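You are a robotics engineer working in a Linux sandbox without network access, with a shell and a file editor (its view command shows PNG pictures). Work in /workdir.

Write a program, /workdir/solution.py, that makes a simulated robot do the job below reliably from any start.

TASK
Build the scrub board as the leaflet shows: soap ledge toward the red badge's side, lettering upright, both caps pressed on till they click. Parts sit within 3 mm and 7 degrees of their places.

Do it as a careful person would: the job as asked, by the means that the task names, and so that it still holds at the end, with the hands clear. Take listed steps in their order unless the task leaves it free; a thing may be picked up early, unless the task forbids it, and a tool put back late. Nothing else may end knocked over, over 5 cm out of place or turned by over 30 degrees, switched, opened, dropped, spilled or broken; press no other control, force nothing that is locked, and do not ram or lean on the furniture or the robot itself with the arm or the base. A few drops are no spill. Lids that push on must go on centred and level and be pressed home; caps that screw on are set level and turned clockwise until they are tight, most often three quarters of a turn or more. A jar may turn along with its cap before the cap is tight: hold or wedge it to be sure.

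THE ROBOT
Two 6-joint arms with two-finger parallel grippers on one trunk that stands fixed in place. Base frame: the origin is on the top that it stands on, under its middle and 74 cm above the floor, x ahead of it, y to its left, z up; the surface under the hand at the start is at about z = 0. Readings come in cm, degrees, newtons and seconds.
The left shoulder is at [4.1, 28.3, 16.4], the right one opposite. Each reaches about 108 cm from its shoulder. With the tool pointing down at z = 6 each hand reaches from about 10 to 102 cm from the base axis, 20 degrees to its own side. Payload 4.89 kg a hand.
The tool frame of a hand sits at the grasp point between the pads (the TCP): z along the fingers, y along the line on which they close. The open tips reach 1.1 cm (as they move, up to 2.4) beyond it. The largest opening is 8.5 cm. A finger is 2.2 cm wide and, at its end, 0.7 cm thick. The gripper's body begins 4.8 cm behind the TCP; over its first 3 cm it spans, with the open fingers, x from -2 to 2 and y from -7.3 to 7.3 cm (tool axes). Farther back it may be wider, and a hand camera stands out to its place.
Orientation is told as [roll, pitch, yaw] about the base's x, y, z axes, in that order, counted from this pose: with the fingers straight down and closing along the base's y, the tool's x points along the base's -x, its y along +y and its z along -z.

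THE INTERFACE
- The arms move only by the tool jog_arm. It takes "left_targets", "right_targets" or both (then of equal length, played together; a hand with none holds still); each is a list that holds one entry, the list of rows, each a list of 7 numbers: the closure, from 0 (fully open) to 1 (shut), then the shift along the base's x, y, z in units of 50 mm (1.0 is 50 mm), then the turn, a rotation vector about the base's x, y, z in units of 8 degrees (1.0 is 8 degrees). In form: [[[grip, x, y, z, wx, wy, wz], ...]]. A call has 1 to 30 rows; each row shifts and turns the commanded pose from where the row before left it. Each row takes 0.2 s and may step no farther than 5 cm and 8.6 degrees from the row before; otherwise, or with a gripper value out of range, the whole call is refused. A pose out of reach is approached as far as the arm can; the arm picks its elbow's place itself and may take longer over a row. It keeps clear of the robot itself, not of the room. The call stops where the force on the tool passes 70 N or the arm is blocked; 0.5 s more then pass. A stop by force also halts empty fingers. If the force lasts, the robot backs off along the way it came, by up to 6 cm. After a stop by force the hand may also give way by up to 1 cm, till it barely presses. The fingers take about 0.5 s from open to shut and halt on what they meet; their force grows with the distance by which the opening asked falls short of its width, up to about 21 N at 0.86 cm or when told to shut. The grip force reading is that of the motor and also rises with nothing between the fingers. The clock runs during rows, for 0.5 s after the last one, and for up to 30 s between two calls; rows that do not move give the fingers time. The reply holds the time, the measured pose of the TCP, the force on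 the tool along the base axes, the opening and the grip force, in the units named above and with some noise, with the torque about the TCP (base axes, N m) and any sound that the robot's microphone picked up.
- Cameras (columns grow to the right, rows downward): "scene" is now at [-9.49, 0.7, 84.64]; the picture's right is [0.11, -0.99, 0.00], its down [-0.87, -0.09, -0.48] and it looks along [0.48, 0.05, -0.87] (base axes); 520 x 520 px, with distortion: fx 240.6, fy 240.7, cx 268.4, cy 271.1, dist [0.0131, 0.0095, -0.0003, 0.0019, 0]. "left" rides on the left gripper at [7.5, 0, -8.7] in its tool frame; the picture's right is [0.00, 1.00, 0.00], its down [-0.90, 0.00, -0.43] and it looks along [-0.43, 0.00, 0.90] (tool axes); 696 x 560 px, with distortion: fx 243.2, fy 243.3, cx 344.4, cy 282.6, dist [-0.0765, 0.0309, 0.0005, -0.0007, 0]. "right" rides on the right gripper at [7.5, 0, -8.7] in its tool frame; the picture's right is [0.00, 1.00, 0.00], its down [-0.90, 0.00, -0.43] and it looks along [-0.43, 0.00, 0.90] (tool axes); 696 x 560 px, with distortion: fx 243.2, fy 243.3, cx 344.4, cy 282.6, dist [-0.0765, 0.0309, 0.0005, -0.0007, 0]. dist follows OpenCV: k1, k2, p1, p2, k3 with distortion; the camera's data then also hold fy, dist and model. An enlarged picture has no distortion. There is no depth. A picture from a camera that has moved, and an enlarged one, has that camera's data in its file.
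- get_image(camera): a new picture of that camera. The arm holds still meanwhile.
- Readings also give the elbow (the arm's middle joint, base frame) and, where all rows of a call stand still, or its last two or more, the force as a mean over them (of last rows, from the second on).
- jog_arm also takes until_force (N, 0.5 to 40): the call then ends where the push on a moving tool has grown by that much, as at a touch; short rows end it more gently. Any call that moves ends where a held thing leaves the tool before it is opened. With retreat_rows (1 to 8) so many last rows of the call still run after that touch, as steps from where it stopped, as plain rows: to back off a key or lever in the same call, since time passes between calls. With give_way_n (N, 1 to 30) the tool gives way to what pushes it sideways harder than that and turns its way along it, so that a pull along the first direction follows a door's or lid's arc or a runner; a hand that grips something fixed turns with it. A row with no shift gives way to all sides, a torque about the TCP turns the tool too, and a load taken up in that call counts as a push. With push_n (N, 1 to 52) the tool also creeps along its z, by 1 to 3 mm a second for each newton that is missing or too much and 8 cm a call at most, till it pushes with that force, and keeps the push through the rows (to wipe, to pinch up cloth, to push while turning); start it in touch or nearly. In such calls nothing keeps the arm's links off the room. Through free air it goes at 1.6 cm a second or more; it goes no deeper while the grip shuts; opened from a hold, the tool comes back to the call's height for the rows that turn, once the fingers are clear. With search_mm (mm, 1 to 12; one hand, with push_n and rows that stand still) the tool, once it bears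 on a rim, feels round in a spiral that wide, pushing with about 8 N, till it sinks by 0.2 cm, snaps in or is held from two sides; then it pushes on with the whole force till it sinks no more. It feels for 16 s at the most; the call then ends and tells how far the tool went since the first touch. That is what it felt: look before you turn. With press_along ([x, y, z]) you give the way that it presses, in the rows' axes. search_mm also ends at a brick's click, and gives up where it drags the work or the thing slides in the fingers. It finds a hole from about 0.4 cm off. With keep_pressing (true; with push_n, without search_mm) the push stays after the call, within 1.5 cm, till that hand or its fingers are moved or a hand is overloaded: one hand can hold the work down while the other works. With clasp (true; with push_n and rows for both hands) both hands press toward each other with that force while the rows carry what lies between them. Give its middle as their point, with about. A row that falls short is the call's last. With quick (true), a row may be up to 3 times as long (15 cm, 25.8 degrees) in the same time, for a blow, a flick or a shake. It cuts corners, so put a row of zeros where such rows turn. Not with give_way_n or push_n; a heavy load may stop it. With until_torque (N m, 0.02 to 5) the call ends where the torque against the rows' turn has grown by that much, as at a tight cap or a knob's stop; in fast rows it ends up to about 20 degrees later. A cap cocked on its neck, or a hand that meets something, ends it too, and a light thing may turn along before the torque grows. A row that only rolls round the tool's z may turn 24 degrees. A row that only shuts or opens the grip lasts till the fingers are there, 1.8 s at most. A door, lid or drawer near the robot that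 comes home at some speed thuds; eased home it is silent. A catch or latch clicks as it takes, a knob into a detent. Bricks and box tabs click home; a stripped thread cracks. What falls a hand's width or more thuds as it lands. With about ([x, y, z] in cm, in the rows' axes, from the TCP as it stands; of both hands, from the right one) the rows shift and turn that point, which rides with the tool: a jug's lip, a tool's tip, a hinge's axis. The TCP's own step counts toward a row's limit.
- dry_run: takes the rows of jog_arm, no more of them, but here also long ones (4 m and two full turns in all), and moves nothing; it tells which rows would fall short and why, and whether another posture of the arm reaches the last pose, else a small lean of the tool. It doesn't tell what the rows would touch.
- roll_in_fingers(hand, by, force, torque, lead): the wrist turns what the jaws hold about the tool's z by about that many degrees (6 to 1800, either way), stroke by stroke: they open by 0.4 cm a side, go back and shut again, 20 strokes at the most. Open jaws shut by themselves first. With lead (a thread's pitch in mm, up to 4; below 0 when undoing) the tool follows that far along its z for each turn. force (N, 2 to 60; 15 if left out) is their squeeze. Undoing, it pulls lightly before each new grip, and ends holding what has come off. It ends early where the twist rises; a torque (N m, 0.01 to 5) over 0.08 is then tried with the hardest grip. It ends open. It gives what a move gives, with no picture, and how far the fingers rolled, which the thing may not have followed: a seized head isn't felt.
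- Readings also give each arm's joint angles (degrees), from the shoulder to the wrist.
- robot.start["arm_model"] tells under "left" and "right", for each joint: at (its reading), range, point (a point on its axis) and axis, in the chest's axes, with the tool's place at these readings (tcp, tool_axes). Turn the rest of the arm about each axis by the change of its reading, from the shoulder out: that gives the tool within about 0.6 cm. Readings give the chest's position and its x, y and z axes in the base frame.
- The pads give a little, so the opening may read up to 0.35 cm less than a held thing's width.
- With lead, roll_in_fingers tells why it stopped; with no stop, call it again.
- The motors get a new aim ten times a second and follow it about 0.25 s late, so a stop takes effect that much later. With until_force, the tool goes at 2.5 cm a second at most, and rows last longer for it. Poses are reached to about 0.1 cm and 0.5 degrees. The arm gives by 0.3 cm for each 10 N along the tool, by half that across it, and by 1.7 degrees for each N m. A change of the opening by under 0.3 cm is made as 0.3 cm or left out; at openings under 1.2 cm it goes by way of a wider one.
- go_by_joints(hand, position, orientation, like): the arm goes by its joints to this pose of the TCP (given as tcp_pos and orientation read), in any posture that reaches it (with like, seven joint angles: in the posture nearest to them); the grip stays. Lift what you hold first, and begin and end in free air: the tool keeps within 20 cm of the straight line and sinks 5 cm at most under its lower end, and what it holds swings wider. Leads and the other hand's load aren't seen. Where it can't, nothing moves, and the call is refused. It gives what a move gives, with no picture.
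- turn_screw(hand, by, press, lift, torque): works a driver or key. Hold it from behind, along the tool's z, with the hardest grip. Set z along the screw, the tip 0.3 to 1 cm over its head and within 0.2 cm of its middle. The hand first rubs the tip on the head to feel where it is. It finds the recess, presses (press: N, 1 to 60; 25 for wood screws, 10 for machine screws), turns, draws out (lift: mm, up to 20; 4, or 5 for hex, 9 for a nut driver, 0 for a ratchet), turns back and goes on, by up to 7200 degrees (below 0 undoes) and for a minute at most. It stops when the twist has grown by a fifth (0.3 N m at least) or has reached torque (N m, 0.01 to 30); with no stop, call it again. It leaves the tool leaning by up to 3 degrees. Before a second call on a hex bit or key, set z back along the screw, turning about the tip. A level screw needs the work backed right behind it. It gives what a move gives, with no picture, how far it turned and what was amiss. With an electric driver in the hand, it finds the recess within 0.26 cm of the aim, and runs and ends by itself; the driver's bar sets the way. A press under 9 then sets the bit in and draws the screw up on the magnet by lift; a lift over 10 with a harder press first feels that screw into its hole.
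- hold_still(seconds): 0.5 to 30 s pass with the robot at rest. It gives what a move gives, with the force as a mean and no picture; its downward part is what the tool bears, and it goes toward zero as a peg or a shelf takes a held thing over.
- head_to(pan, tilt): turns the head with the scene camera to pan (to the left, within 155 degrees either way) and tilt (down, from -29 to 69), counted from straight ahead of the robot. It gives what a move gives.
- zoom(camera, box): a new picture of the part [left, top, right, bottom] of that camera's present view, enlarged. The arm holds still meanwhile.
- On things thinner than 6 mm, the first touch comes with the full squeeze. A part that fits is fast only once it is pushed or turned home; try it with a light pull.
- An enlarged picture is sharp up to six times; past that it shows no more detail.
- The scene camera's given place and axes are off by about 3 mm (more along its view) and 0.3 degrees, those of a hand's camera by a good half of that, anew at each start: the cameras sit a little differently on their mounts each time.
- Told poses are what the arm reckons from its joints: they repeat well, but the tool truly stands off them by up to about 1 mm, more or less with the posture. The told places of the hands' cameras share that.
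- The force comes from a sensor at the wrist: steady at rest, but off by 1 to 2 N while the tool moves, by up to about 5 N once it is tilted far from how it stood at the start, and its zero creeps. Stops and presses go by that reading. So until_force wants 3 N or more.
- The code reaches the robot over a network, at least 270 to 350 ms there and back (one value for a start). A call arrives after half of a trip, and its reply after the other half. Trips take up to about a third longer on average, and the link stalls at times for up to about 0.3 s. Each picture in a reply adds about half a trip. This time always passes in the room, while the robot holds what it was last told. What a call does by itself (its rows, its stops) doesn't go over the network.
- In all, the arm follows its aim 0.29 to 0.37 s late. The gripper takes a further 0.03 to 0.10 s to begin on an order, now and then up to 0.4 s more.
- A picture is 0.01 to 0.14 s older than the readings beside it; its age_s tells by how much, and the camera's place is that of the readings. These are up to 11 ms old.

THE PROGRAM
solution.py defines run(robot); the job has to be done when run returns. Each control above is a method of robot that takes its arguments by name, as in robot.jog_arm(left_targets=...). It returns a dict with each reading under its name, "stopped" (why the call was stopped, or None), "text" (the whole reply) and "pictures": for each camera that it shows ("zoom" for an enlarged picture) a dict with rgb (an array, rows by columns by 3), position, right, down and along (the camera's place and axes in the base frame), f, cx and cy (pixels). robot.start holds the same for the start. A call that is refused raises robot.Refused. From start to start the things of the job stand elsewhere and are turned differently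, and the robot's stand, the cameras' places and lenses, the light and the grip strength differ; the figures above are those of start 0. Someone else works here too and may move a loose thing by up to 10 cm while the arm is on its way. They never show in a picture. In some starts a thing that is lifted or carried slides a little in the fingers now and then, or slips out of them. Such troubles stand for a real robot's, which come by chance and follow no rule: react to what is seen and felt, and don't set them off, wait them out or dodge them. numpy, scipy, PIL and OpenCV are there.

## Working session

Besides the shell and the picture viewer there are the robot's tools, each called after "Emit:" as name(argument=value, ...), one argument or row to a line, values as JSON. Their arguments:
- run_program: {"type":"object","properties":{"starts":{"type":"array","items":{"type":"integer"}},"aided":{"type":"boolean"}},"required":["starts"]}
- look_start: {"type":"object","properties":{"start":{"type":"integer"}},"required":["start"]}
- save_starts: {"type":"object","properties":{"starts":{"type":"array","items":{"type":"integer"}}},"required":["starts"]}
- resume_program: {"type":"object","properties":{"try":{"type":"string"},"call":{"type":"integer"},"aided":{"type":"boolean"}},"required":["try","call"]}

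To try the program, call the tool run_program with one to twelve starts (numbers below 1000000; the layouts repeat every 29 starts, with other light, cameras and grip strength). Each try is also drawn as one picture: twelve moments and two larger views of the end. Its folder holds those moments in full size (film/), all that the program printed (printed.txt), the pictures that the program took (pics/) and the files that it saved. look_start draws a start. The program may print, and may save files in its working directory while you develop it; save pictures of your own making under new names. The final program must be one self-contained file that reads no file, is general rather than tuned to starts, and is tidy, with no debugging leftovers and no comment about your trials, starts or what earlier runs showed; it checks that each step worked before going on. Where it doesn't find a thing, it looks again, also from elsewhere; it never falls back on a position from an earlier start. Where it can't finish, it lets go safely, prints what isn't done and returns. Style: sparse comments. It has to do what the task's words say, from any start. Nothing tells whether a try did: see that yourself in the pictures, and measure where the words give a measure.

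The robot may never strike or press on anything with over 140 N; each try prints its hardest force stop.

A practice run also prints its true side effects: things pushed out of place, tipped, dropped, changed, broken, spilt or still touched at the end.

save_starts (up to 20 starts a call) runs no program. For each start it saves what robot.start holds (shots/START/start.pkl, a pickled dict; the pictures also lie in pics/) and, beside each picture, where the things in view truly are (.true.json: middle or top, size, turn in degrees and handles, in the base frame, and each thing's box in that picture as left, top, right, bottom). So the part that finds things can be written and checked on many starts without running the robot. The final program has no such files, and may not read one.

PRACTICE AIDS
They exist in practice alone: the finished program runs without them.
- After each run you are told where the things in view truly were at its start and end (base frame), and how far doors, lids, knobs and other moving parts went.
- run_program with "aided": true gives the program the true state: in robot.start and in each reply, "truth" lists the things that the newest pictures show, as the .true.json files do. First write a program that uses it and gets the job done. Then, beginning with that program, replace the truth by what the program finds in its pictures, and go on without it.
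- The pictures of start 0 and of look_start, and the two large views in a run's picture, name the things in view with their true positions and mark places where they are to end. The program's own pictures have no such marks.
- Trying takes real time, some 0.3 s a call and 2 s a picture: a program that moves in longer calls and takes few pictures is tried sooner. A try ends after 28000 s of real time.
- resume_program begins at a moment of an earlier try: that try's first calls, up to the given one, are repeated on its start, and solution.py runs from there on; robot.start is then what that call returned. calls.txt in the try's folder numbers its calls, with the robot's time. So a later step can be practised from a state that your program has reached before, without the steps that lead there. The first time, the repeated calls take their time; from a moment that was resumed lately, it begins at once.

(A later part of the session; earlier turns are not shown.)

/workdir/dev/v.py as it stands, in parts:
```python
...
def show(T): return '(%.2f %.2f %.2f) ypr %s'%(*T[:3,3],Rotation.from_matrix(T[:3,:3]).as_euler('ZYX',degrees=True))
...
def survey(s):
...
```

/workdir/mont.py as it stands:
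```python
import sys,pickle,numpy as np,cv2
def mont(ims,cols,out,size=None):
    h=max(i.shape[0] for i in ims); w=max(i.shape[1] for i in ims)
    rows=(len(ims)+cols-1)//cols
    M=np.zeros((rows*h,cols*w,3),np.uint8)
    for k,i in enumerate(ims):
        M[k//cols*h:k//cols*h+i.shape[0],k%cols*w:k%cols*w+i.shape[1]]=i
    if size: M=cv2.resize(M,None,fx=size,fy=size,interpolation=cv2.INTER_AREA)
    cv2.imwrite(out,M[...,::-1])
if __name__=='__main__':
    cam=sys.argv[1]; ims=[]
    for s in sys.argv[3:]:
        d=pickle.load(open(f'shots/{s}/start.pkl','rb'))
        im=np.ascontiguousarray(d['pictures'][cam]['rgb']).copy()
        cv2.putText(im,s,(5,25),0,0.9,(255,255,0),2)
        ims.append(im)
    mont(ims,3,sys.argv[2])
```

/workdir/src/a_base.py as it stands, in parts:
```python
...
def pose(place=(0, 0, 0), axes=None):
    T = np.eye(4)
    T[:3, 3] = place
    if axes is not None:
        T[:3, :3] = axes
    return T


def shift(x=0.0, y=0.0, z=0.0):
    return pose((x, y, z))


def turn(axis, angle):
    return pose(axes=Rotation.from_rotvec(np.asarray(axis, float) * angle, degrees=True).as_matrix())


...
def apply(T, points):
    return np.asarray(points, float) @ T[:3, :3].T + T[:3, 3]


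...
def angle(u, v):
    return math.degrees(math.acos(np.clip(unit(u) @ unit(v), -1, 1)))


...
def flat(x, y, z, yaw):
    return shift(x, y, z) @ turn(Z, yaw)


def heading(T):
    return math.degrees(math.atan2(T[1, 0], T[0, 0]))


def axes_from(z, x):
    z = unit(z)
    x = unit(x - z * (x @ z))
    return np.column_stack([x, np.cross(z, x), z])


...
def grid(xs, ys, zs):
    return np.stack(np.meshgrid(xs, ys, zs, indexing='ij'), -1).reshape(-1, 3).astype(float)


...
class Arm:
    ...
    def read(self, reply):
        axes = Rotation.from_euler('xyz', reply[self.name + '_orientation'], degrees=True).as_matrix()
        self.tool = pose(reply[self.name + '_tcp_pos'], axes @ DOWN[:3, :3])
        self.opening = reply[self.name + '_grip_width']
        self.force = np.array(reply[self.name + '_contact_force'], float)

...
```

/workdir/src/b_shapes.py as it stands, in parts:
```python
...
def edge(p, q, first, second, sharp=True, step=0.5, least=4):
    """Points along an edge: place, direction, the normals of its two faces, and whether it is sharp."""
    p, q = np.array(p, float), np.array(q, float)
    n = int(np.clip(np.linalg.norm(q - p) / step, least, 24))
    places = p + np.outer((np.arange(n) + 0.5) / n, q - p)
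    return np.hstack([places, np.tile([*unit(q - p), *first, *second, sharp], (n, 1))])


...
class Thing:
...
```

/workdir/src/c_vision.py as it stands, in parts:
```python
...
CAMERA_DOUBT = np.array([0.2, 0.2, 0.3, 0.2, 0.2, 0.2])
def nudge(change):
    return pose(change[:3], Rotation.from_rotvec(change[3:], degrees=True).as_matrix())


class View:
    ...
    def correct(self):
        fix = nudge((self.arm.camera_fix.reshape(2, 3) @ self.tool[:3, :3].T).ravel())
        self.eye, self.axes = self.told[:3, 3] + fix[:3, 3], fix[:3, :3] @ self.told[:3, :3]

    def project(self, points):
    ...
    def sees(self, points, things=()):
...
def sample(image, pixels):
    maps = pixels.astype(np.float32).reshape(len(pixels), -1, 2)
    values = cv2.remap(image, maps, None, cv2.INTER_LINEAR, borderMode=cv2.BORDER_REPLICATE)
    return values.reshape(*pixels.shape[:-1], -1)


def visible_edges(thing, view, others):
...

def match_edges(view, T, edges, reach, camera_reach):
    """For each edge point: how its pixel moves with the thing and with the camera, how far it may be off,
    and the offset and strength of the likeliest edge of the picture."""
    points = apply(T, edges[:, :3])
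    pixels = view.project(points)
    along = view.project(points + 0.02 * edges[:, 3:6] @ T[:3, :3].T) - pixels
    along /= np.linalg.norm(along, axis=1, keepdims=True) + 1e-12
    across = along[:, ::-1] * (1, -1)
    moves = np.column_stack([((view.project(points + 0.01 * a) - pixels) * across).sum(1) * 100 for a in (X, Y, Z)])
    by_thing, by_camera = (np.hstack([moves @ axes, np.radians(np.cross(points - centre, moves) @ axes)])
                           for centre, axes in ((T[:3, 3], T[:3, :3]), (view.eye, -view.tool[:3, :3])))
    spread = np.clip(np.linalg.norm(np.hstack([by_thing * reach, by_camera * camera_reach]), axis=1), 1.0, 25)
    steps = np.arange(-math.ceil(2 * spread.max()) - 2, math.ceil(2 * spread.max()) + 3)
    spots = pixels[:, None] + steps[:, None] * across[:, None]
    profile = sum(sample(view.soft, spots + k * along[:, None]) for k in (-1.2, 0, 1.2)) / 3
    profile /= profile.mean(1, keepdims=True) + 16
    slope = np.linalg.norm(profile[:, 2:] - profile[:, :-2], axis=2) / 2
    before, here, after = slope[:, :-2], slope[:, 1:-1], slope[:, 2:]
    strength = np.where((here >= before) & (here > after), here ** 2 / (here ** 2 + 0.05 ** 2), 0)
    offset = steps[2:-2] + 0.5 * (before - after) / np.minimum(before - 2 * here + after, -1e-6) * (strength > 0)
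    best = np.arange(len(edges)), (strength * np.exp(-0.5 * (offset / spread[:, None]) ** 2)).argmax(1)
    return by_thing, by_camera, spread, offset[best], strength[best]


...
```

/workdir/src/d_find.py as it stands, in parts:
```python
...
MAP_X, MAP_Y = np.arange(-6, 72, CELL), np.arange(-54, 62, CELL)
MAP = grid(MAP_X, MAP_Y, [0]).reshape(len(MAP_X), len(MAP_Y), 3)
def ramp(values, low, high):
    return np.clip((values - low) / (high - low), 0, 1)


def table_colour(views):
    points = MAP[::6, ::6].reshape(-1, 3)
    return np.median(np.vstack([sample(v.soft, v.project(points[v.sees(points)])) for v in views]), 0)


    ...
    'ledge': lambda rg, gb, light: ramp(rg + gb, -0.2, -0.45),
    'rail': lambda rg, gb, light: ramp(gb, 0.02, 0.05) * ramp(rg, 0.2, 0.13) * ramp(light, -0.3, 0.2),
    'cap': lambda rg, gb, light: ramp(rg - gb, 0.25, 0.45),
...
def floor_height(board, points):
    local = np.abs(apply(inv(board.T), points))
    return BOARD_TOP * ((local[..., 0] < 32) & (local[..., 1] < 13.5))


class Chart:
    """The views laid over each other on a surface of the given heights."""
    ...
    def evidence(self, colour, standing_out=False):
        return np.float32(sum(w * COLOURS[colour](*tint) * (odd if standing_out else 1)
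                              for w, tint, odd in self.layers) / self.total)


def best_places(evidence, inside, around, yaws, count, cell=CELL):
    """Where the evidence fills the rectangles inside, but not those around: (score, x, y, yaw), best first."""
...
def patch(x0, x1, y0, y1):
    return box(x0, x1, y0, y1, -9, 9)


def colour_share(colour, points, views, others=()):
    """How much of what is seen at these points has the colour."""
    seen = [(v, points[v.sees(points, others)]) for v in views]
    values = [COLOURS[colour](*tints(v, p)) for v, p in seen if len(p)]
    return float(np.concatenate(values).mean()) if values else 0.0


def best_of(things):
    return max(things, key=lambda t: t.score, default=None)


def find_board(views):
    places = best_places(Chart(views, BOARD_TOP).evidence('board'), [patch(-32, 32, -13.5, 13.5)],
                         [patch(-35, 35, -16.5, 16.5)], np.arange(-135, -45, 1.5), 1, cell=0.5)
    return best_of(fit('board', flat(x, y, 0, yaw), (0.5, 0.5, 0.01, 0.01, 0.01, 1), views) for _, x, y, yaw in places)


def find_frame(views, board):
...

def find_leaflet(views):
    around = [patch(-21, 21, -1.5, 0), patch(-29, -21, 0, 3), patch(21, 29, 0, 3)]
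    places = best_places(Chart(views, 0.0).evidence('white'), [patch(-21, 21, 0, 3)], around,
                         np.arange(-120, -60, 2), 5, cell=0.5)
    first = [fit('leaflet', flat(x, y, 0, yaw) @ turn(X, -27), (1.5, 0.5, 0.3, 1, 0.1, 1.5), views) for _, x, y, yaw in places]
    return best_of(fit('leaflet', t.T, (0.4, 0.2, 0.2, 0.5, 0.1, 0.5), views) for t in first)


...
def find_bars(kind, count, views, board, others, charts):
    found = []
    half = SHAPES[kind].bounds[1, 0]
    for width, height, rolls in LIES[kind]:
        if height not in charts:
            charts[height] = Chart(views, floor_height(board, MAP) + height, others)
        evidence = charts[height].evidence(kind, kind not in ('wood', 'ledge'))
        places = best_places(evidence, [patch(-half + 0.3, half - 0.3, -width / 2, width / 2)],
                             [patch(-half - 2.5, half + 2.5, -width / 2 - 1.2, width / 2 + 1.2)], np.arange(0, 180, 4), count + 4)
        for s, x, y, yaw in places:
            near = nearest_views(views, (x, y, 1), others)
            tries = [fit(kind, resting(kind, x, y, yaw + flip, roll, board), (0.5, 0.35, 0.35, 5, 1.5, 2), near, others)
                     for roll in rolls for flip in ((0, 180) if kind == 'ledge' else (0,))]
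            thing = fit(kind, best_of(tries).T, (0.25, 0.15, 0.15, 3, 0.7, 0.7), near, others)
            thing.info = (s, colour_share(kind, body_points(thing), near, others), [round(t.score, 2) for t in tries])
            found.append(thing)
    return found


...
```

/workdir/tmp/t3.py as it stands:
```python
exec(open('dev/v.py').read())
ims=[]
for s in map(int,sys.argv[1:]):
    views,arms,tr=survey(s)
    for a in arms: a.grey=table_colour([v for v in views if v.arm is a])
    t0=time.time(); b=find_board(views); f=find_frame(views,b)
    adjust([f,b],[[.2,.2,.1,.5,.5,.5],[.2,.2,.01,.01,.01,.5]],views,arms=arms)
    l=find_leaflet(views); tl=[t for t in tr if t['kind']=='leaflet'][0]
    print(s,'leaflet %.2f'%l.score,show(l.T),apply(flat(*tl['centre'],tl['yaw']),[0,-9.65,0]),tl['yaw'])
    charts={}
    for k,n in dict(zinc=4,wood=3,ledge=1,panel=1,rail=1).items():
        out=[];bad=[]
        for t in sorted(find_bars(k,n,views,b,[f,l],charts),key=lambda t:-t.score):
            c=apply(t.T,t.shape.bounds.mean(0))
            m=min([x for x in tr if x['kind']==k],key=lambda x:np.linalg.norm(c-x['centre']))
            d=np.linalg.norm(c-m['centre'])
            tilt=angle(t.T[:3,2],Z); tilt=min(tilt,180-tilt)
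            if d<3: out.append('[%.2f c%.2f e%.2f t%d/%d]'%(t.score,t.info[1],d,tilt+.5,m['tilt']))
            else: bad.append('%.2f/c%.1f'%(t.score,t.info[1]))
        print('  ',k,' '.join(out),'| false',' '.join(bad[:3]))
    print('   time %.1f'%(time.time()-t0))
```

```bash
cd /workdir && python - <<'E'
s=open('src/c_vision.py').read()
s=s[:s.index('def match_edges')]+'''def edge_profiles(view, T, edges, reach, camera_reach=0.0):
    """For each edge point: how its pixel moves with the thing and with the camera, how far it may be off,
    and the picture's slope in steps of a pixel across the edge."""
    points = apply(T, edges[:, :3])
    pixels = view.project(points)
    along = view.project(points + 0.02 * edges[:, 3:6] @ T[:3, :3].T) - pixels
    along /= np.linalg.norm(along, axis=1, keepdims=True) + 1e-12
    across = along[:, ::-1] * (1, -1)
    moves = np.column_stack([((view.project(points + 0.01 * a) - pixels) * across).sum(1) * 100 for a in (X, Y, Z)])
    by_thing, by_camera = (np.hstack([moves @ axes, np.radians(np.cross(points - centre, moves) @ axes)])
                           for centre, axes in ((T[:3, 3], T[:3, :3]), (view.eye, -view.tool[:3, :3])))
    spread = np.clip(np.linalg.norm(np.hstack([by_thing * reach, by_camera * camera_reach]), axis=1), 1.0, 25)
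    n = math.ceil(2 * spread.max()) + 2
    spots = pixels[:, None] + np.arange(-n, n + 1)[:, None] * across[:, None]
    profile = sum(sample(view.soft, spots + k * along[:, None]) for k in (-1.2, 0, 1.2)) / 3
    profile /= profile.mean(1, keepdims=True) + 16
    return by_thing, by_camera, spread, np.linalg.norm(profile[:, 2:] - profile[:, :-2], axis=2) / 2


def peaks(slope):
    """The strength of each peak of the slopes, and its offset from their middle."""
    before, here, after = slope[:, :-2], slope[:, 1:-1], slope[:, 2:]
    strength = np.where((here >= before) & (here > after), here ** 2 / (here ** 2 + 0.035 ** 2), 0)
    fine = 0.5 * (before - after) / np.minimum(before - 2 * here + after, -1e-6) * (strength > 0)
    return strength, np.arange(here.shape[1]) - here.shape[1] // 2 + fine


def search(thing, doubt, views, others):
    """Tries all shifts and turns within the doubt, two at a time, and keeps those that meet the most edges."""
    tables = []
    for v in views:
        edges = visible_edges(thing, v, others)
        if len(edges) > 5:
            jacobian, _, spread, slope = edge_profiles(v, thing.T, edges, doubt)
            width = 2 * math.ceil(np.median(spread) / 5) + 1
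            near = cv2.dilate(np.float32(peaks(slope)[0]), np.ones((1, width - 2 or 1)))
            tables.append((jacobian * doubt, cv2.GaussianBlur(near, (0, 0), width / 4, sigmaY=0.01)))
    best, steps = np.zeros(6), grid(*[np.linspace(-2, 2, 17)] * 2, [0])[:, :2]
    for pair in ((1, 5), (0, 2), (1, 3), (2, 4), (1, 5), (0, 4)):
        tries = np.tile(best, (len(steps), 1))
        tries[:, pair] = steps
        votes = -0.004 * (tries ** 2).sum(1) * sum(len(j) for j, _ in tables)
        for jacobian, near in tables:
            columns = np.clip(np.rint(jacobian @ tries.T).astype(int) + near.shape[1] // 2, 0, near.shape[1] - 1)
            votes += np.take_along_axis(near, columns, 1).sum(0)
        best = tries[votes.argmax()]
    thing.T = thing.T @ nudge(best * doubt)


def adjust(things, doubts, views, others=(), arms=(), shares=(1, 0.7, 0.5, 0.35, 0.2, 0.1, 0.05, 0)):
    """Moves the things, and the cameras of these arms, till the edges lie on those in the views.
    A doubt tells how far off a thing may be, along and about its own axes."""
    doubt = np.array(list(doubts) + [CAMERA_DOUBT] * len(arms), float)
    change = np.array([np.zeros(6)] * len(things) + [arm.camera_fix for arm in arms])
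    starts = [t.T for t in things]
    for k, share in enumerate(shares):
        if k % 3 == 0:
            seen = [(i, v, visible_edges(t, v, [o for o in (*others, *things) if o is not t and o.kind != 'board']))
                    for i, t in enumerate(things) for v in views]
        rows = []
        for i, v, e in seen:
            if len(e) > 5:
                by_thing, by_camera, spread, slope = edge_profiles(v, things[i].T, e, share * doubt[i],
                                                                   share * CAMERA_DOUBT * (v.arm in arms))
                strength, offset = peaks(slope)
                best = np.arange(len(e)), (strength * np.exp(-0.5 * (offset / spread[:, None]) ** 2)).argmax(1)
                jacobian = np.zeros((len(e), *doubt.shape))
                jacobian[:, i] = by_thing
                if v.arm in arms:
                    jacobian[:, len(things) + arms.index(v.arm)] = by_camera
                rows.append((np.full(len(e), i), jacobian.reshape(len(e), -1), spread, offset[best], strength[best]))
        if not rows:
            return
        owner, jacobian, spread, offset, strength = map(np.concatenate, zip(*rows))
        rest = offset
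        for tight in (1, 0.6, 0.4):
            weighted = jacobian.T * strength / ((tight * spread) ** 2 + rest ** 2) / 4
            step = np.linalg.solve(weighted @ jacobian + np.diag(doubt.ravel() ** -2),
                                   weighted @ offset - (change / doubt ** 2).ravel())
            rest = offset - jacobian @ step
        change += step.reshape(-1, 6)
        for t, start, c in zip(things, starts, change):
            t.T = start @ nudge(c)
        for arm, c in zip(arms, change[len(things):]):
            arm.camera_fix = c.copy()
        for v in views if arms else ():
            v.correct()
    for i, t in enumerate(things):
        agreement = (strength * np.exp(-0.5 * (rest / 0.8) ** 2))[owner == i]
        t.score = float(agreement.sum() / (len(agreement) + 5))


def fit(kind, T, doubt, views, others=()):
    thing, doubt = Thing(kind, T), np.array(doubt, float)
    search(thing, doubt, views, others)
    adjust([thing], [doubt], views, others, shares=(0.3, 0.2, 0.12, 0.06, 0))
    return thing
'''
open('src/c_vision.py','w').write(s)
s=open('src/d_find.py').read()
s=s.replace("flat(x, y, 0, yaw) @ turn(X, -27), (1.5, 0.5, 0.3, 1, 0.1, 1.5)","flat(x, y, 0.45, yaw) @ turn(X, -30), (1.5, 0.5, 0.3, 0.5, 0.1, 1.5)")
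s=s.replace("(0.5, 0.35, 0.35, 5, 1.5, 2), near","(0.6, 0.35, 0.15, 2, 0.6, 2), near")
open('src/d_find.py','w').write(s)
s=open('src/b_shapes.py').read()
s=s.replace("29.7","30")
open('src/b_shapes.py','w').write(s)
s=open('tmp/t3.py').read()
s=s.replace("    print('   time","""    if s in (101,102,105,107):
        ch=charts[1.1]
        for c,so in [('zinc',1),('rail',1)]: ims.append(np.dstack([np.uint8(ch.evidence(c,so)*255)[::-1,::-1]]*3))
        ims.append(np.dstack([np.uint8(Chart(views,0.).evidence('white')*255)[::-1,::-1]]*3))
    print('   time""")+"if ims: mont(ims,3,'tmp/a.png')\n"
open('tmp/t3.py','w').write(s)
E
python tmp/t3.py 101 102 105 107 2>&1 | cut -c1-220
```

```text
101 leaflet 0.24 (48.84 48.57 0.02) ypr [-89.75   0.11 -30.37] [ 53.55 -17.03  13.3 ] -91.0
   zinc [0.70 c0.98 e0.13 t2/0] [0.69 c1.00 e0.20 t1/0] [0.66 c0.98 e0.12 t6/0] | false 0.64/c1.0 0.53/c1.0 0.33/c1.0
   wood [0.72 c0.83 e0.12 t6/0] [0.69 c0.98 e0.16 t2/0] [0.67 c0.82 e0.23 t3/0] | false 0.28/c0.2 0.20/c0.2
   ledge [0.76 c1.00 e0.16 t5/0] | false 0.17/c0.3
   panel [0.78 c0.99 e0.17 t1/0] [0.37 c0.85 e2.29 t85/0] | false 0.42/c0.3 0.34/c0.9 0.33/c0.2
   rail [0.77 c0.36 e0.12 t0/0] | false 0.37/c0.7 0.27/c0.5 0.23/c0.6
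   time 9.8
102 leaflet 0.29 (48.36 37.87 0.48) ypr [-89.95   0.02 -29.54] [ 53.77 -29.53  13.3 ] -94.0
   zinc [0.75 c0.98 e0.15 t3/0] [0.69 c1.00 e0.22 t1/0] [0.68 c1.00 e0.21 t1/0] | false 0.67/c1.0 0.33/c1.0 0.33/c1.0
   wood [0.73 c0.87 e0.17 t4/0] [0.73 c0.86 e0.16 t6/0] [0.57 c0.67 e0.16 t0/0] | false 0.43/c0.6 0.25/c0.2 0.22/c0.3
   ledge [0.82 c1.00 e0.22 t3/0] | false 0.19/c0.3
   panel [0.55 c0.71 e2.21 t1/0] | false 0.45/c0.7 0.44/c0.8 0.42/c1.0
   rail  | false 0.40/c0.6 0.24/c0.8 0.24/c0.8
   time 9.2
105 leaflet 0.35 (46.18 -13.13 0.08) ypr [-89.79   0.21 -29.87] [ 50.25 -26.6   13.3 ] -90.0
   zinc [0.73 c1.00 e0.15 t2/0] [0.72 c1.00 e0.17 t1/0] [0.71 c1.00 e0.06 t1/0] [0.70 c1.00 e0.10 t2/0] | false 0.54/c0.8 0.41/c1.0 0.32/c1.0
   wood [0.69 c0.89 e0.23 t1/0] [0.69 c0.98 e0.16 t2/0] [0.68 c0.78 e0.16 t7/0] | false 0.47/c0.5 0.42/c0.5
   ledge [0.85 c1.00 e0.17 t4/0] | false 0.18/c0.2
   panel [0.72 c0.79 e0.11 t2/0] | false 0.46/c1.0 0.43/c0.7 0.38/c0.5
   rail [0.33 c0.68 e1.10 t1/0] | false 0.50/c0.4 0.36/c0.7 0.33/c0.7
   time 9.0
107 leaflet 0.45 (65.10 40.86 0.79) ypr [-89.17   1.55 -29.98] [ 44.16 -28.74  13.3 ] -88.0
   zinc [0.74 c1.00 e0.09 t1/0] [0.74 c1.00 e0.13 t1/0] [0.74 c1.00 e0.14 t1/0] [0.68 c1.00 e0.04 t7/6] | false 0.44/c1.0 0.43/c1.0 0.37/c1.0
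   wood [0.72 c0.84 e0.17 t4/0] [0.68 c0.90 e0.30 t1/0] [0.59 c0.77 e0.26 t3/0] | false 0.43/c0.6 0.24/c0.3
   ledge [0.80 c1.00 e0.18 t2/0] | false 0.22/c0.3
   panel [0.78 c1.00 e0.07 t87/90] [0.45 c0.97 e1.97 t1/90] | false 0.55/c0.4 0.47/c1.0 0.45/c0.7
   rail [0.85 c0.86 e0.14 t6/0] | false 0.36/c0.4 0.25/c0.6 0.21/c0.8
   time 9.5
```

View /workdir/tmp/a.png

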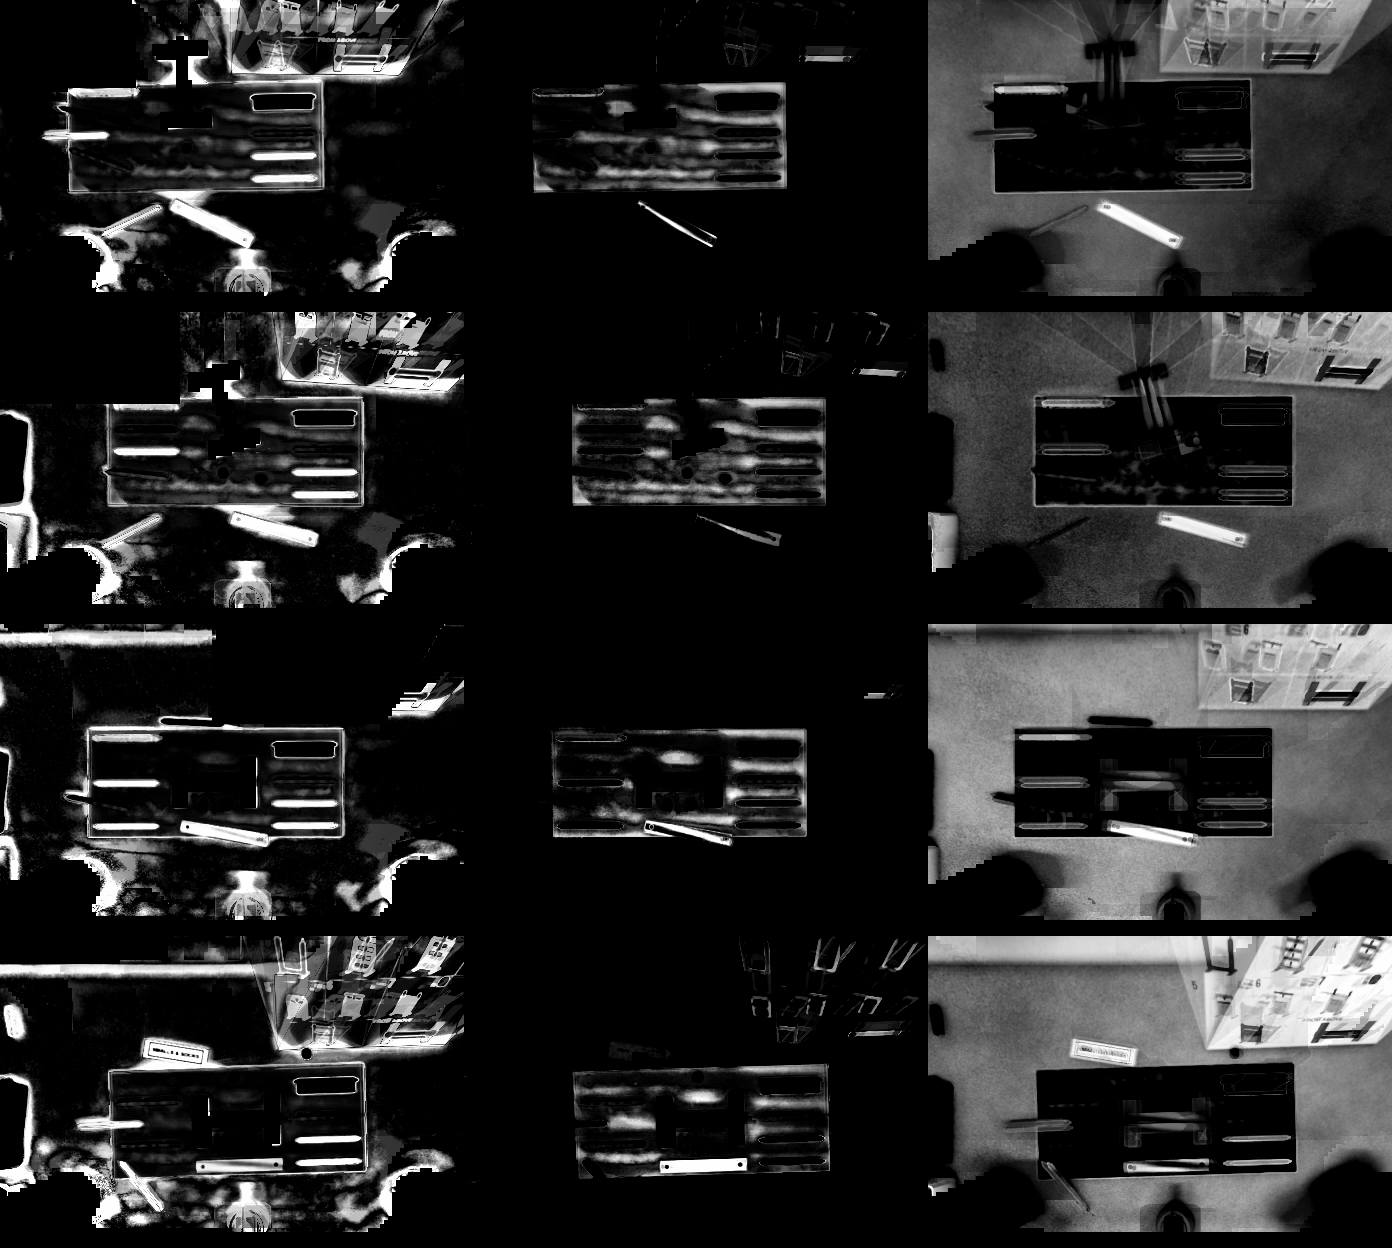

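```bash
cd /workdir && python - <<'E'
s=open('src/d_find.py').read()
s=s.replace("""ramp(gb, 0.02, 0.05) * ramp(rg, 0.2, 0.13) * ramp(light, -0.3, 0.2),""","""ramp(gb, -0.04, 0.0) * ramp(rg, 0.2, 0.12) * ramp(light, -0.3, 0.25),""")
s=s[:s.index('def find_leaflet')]+'''def find_leaflet(views, board):
    evidence = Chart(views, 0.0).evidence('white')
    evidence[board.gap(MAP.reshape(-1, 3)).reshape(evidence.shape) < 1] = np.percentile(evidence, 70)
    around = [patch(-21, 21, -1.5, 0), patch(-29, -21, 0, 3), patch(21, 29, 0, 3)]
    places = best_places(evidence, [patch(-21, 21, 0, 3)], around, np.arange(-120, -60, 2), 5, cell=0.5)
    first = [fit('leaflet', flat(x, y, 0.45, yaw) @ turn(X, -30), (1.5, 0.5, 0.1, 0.4, 0.1, 1.5), views)
             for _, x, y, yaw in places]
    return best_of(fit('leaflet', t.T, (0.4, 0.2, 0.2, 0.5, 0.1, 0.5), views) for t in first)


def resting(kind, x, y, yaw, roll, board):
    """The pose in which a long part comes to rest at this place, perhaps over the board's edge."""
    skin = apply(turn(X, roll), SHAPES[kind].skin)
    middle = (skin.min(0) + skin.max(0)) / 2
    skin = skin[skin[:, 2] < skin[:, 2].min() + 0.01] - middle
    lows = grid(np.linspace(skin[:, 0].min(), skin[:, 0].max(), 33), np.linspace(-1, 1, 5) * np.ptp(skin[:, 1]) / 2, [0])
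    floor = floor_height(board, apply(flat(x, y, 0, yaw), lows))
    slopes = grid(np.linspace(-0.12, 0.12, 25), np.linspace(-0.4, 0.4, 21), [0])
    heights = (floor - slopes @ lows.T).max(1)
    k = np.argmin(heights - skin[0, 2] * (np.linalg.norm(slopes, axis=1) ** 2 * 0.01 + 1) + 0.02 * np.abs(slopes).sum(1))
    lean = pose(axes=axes_from(Z - slopes[k], X))
    return flat(x, y, heights[k], yaw) @ lean @ shift(0, -middle[1], -middle[2] - skin[0, 2]) @ turn(X, roll)


# For each way that a long part can lie: its width and half height on the chart, and its rolls about its length.
LIES = {
    'zinc': [(1.8, 1.1, (0, 90))],
    'wood': [(1.8, 1.1, (0, 90))],
    'ledge': [(3.6, 1.1, (0, 180, 90, -90))],
    'panel': [(2.2, 2.6, (0,)), (4.4, 1.1, (90,))],
    'rail': [(3.0, 1.1, (0, 90))],
}


def body_points(thing):
    low, high = thing.shape.bounds
    return apply(thing.T, grid(np.linspace(low[0] + 1.5, high[0] - 1.5, 15), [(low[1] + high[1]) / 2], [0]))


def nearest_views(views, place, others, count=4):
    points = np.array(place) + grid([-3, 0, 3], [-3, 0, 3], [0])
    worth = [v.sees(points, others).sum() * v.focal[0] / np.linalg.norm(v.eye - place) ** 2 for v in views]
    return [views[i] for i in np.argsort(worth)[::-1][:count] if worth[i] > 0]


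def fit_bar(kind, x, y, yaw, rolls, views, board, others):
    """The best fit of a long part near this place: at rest on the table or board, or else leaning on something."""
    tries = []
    for roll, flip in itertools.product(rolls, (0, 180) if kind == 'ledge' else (0,)):
        thing = fit(kind, resting(kind, x, y, yaw + flip, roll, board), (0.6, 0.35, 0.35, 4, 1, 2), views, others)
        centre = apply(thing.T, thing.shape.bounds.mean(0))
        thing = fit(kind, thing.T, (0.25, 0.15, 0.2, 5, 1, 0.7), views, others)
        still = fit(kind, resting(kind, *centre[:2], heading(thing.T), roll, board), (0.2, 0.15, 0.08, 0.3, 0.2, 0.5), views, others)
        thing.score -= 0.04
        tries += [thing, still]
    thing = best_of(tries)
    thing.score *= ramp(colour_share(kind, body_points(thing), views, others), 0.1, 0.5)
    return thing


def find_bars(kind, count, views, board, others, charts):
    """Likely places of the long parts of one kind, best first."""
    half, places, found = SHAPES[kind].bounds[1, 0], [], []
    coarse = MAP[1::2, 1::2].reshape(-1, 3)
    free = np.min([t.gap(coarse + 1.5 * Z) for t in others], 0).reshape(len(MAP_X) // 2, -1) > 0.7
    for width, height, rolls in LIES[kind]:
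        if height not in charts:
            charts[height] = Chart(views, floor_height(board, MAP) + height, others)
        evidence = charts[height].evidence(kind, kind not in ('wood', 'ledge')) * np.kron(free, np.ones((2, 2), 'f'))
        inside = [patch(-half + 0.3, half - 0.3, -width / 2, width / 2)]
        around = [patch(-half - 2.5, half + 2.5, -width / 2 - 1.2, width / 2 + 1.2)]
        places += [(*p, rolls) for p in best_places(evidence, inside, around, np.arange(0, 180, 4), count + 5)]
    for s, x, y, yaw, rolls in sorted(places, reverse=True):
        if sum(t.score > 0.62 for t in found) < count:
            found.append(fit_bar(kind, x, y, yaw, rolls, nearest_views(views, (x, y, 1), others), board, others))
            found[-1].info = s
    found.sort(key=lambda t: -t.score)
    return [t for i, t in enumerate(found) if t.score > 0.25 and all(o.gap(body_points(t)).mean() > 1 for o in found[:i])]
'''
open('src/d_find.py','w').write(s)
E
cat > tmp/t3.py <<'E'
exec(open('dev/v.py').read())
ims=[]
for s in map(int,sys.argv[1:]):
    views,arms,tr=survey(s)
    for a in arms: a.grey=table_colour([v for v in views if v.arm is a])
    t0=time.time(); b=find_board(views); f=find_frame(views,b)
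    adjust([f,b],[[.2,.2,.1,.5,.5,.5],[.2,.2,.01,.01,.01,.5]],views,arms=arms)
    l=find_leaflet(views,b); tl=[t for t in tr if t['kind']=='leaflet'][0]
    line='%d frame %.2f leaflet %.2f e%.1f'%(s,f.score,l.score,np.linalg.norm((l.place-apply(flat(*tl['centre'],tl['yaw']),[0,-9.65,0]))[:2]))
    charts={}; oth=[f,l]
    for k,n in dict(ledge=1,wood=3,rail=1,panel=1,zinc=4).items():
        out=[]
        found=find_bars(k,n,views,b,oth,charts); oth=oth+found[:n]
        for t in found[:n+1]:
            c=apply(t.T,t.shape.bounds.mean(0))
            m=min([x for x in tr if x['kind']==k],key=lambda x:np.linalg.norm(c-x['centre']))
            d=np.linalg.norm(c-m['centre'])
            tilt=angle(t.T[:3,2],Z); tilt=min(tilt,180-tilt); mt=min(m['tilt'],180-m['tilt'])
            out.append('%.2f'%t.score+('' if d<0.4 else '!e%.1f'%d if d<3 else 'FALSE')+('!t%d/%d'%(tilt+.5,mt) if abs(tilt-mt)>3 and d<3 else ''))
        line+=' | %s %s'%(k,' '.join(out))
    print(line,'time %.1f'%(time.time()-t0))
E
python tmp/t3.py $(seq 100 111) 2>&1 | cut -c1-260
```

```text
100 frame 0.75 leaflet 0.91 e0.2 | ledge 0.79!t5/0 | wood 0.74 0.67!t6/0 0.62 | rail 0.83 | panel 0.61!e0.5!t83/78 0.43FALSE | zinc 0.75 0.71 0.68 0.67 time 10.8
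101 frame 0.80 leaflet 0.20 e15.3 | ledge 0.74 | wood 0.68!t6/0 0.68 0.66 | rail 0.75 | panel 0.77 | zinc 0.69 0.69 0.67 0.67 0.58FALSE time 9.8
102 frame 0.77 leaflet 0.91 e0.1 | ledge 0.78 | wood 0.72 0.69!t6/0 0.57 0.40FALSE | rail 0.80 | panel 0.54!e2.2 0.46FALSE | zinc 0.72!t6/0 0.69 0.68 0.57FALSE 0.41FALSE time 11.5
103 frame 0.74 leaflet 0.91 e0.1 | ledge 0.78 | wood 0.71 0.69 0.53!t70/0 | rail 0.75 | panel 0.62 0.48FALSE | zinc 0.71 0.70 0.70 0.68 time 11.0
104 frame 0.73 leaflet 0.88 e0.2 | ledge 0.78 | wood 0.70 0.64 0.59 0.40FALSE | rail 0.65 | panel 0.72 0.36FALSE | zinc 0.71 0.70 0.69 0.69 0.61FALSE time 10.9
105 frame 0.77 leaflet 0.24 e8.8 | ledge 0.84 | wood 0.69 0.68 0.63!t8/0 | rail 0.77 | panel 0.68 | zinc 0.72 0.71 0.70 0.69 time 8.9
106 frame 0.74 leaflet 0.88 e0.1 | ledge 0.75 | wood 0.68 0.64 0.57 0.40FALSE | rail 0.76 | panel 0.72 | zinc 0.75 0.70 0.70 0.66 0.45FALSE time 10.4
107 frame 0.80 leaflet 0.90 e0.0 | ledge 0.81 | wood 0.68 0.67 0.57 | rail 0.82!t5/0 | panel 0.78 | zinc 0.75 0.74 0.73 0.64 0.29FALSE time 10.1
108 frame 0.78 leaflet 0.89 e0.1 | ledge 0.81 | wood 0.69 0.60 0.58 0.43FALSE | rail 0.67 | panel 0.66!t85/90 | zinc 0.76 0.71 0.70 0.63 0.42FALSE time 11.5
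109 frame 0.77 leaflet 0.90 e0.0 | ledge 0.81!t4/0 | wood 0.60 0.59 0.56!t10/0 0.47FALSE | rail 0.77 | panel 0.69!t3/0 | zinc 0.71 0.70 0.69 0.54FALSE 0.35FALSE time 10.2
110 frame 0.72 leaflet 0.88 e0.2 | ledge 0.77 | wood 0.68 0.59 0.58!t10/0 0.42FALSE | rail 0.70 | panel 0.68 0.43FALSE | zinc 0.70 0.69 0.66 0.66 0.49FALSE time 9.7
111 frame 0.74 leaflet 0.90 e0.0 | ledge 0.78 | wood 0.65 0.64 0.57 0.37FALSE | rail 0.74 | panel 0.75 | zinc 0.72 0.67 0.66 0.42FALSE 0.38FALSE time 9.5
```

```bash
cd /workdir && cat > tmp/t5.py <<'E'
exec(open('dev/v.py').read())
ims=[]
_bp=best_places
def best_places(ev,inside,around,yaws,count,cell=CELL):
    r=_bp(ev,inside,around,yaws,count,cell)
    im=np.dstack([np.uint8(np.clip(ev,0,1)*255)]*3).copy(); im=cv2.resize(im,None,fx=1.5,fy=1.5)
    for s,x,y,yaw in r:
        P=apply(flat(x,y,0,yaw),[[inside[0][0,0],0,0],[inside[0][1,0],0,0]]); q=np.int32((P[:,1::-1]-(MAP_Y[0],MAP_X[0]))/CELL*1.5)
        cv2.line(im,tuple(q[0]),tuple(q[1]),(255,0,0),1)
    im=im[::-1,::-1].copy()
    for s,x,y,yaw in r: cv2.putText(im,'%.2f'%s,(int((MAP_Y[-1]-y)/CELL*1.5),int((MAP_X[-1]-x)/CELL*1.5)),0,.45,(0,255,0),1)
    LAST.append(im); return r
for a in sys.argv[1:]:
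    s,what=a.split(':'); s=int(s); LAST=[]
    views,arms,tr=survey(s)
    for a in arms: a.grey=table_colour([v for v in views if v.arm is a])
    b=find_board(views); f=find_frame(views,b)
    adjust([f,b],[[.2,.2,.1,.5,.5,.5],[.2,.2,.01,.01,.01,.5]],views,arms=arms)
    l=find_leaflet(views,b)
    if what!='leaflet':
        charts={}; oth=[f,l]
        for k,n in dict(ledge=1,wood=3,rail=1,panel=1,zinc=4).items():
            found=find_bars(k,n,views,b,oth,charts); oth=oth+found[:n]
            if k==what: print([(show(t.T),round(t.score,2)) for t in found[:n+1]]); break
    ims.append(LAST[-2 if what=='panel' else -1])
mont(ims,3,'tmp/a.png')
E
python tmp/t5.py 101:leaflet 105:leaflet 102:panel 102:zinc 109:zinc 111:zinc | cut -c1-400
```

```text
[('(48.03 27.41 3.00) ypr [89.66  0.06 -0.15]', np.float64(0.54)), ('(13.71 57.10 2.21) ypr [171.75  -0.02   0.02]', np.float64(0.46))]
[('(36.94 25.20 1.88) ypr [90.05  0.12  5.62]', np.float64(0.72)), ('(31.84 -19.24 1.72) ypr [90.11 -0.1   0.09]', np.float64(0.69)), ('(26.22 -19.24 1.74) ypr [90.04 -0.01  0.13]', np.float64(0.68)), ('(49.46 25.61 1.82) ypr [90.58 -0.1   0.07]', np.float64(0.57)), ('(51.72 -40.18 1.64) ypr [86.61 -0.39 -3.41]', np.float64(0.41))]
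[('(21.31 -14.27 1.83) ypr [90.1   0.03 -0.17]', np.float64(0.71)), ('(26.87 -14.29 1.79) ypr [90.02 -0.    0.25]', np.float64(0.7)), ('(32.11 30.16 1.90) ypr [90.01  0.01  0.08]', np.float64(0.69)), ('(46.58 -17.19 0.22) ypr [90.73 -0.13 89.63]', np.float64(0.54)), ('(69.17 11.00 0.41) ypr [91.39 -0.92 89.93]', np.float64(0.35))]
[('(21.39 -14.34 1.80) ypr [90.08  0.01 -0.25]', np.float64(0.72)), ('(26.96 -14.33 1.78) ypr [90.06  0.04  0.29]', np.float64(0.67)), ('(32.15 30.13 1.83) ypr [90.05 -0.01  0.1 ]', np.float64(0.66)), ('(49.03 -31.72 1.64) ypr [91.77 -0.77 -6.49]', np.float64(0.42)), ('(18.08 11.54 1.00) ypr [89.99  0.02  0.24]', np.float64(0.38))]
```

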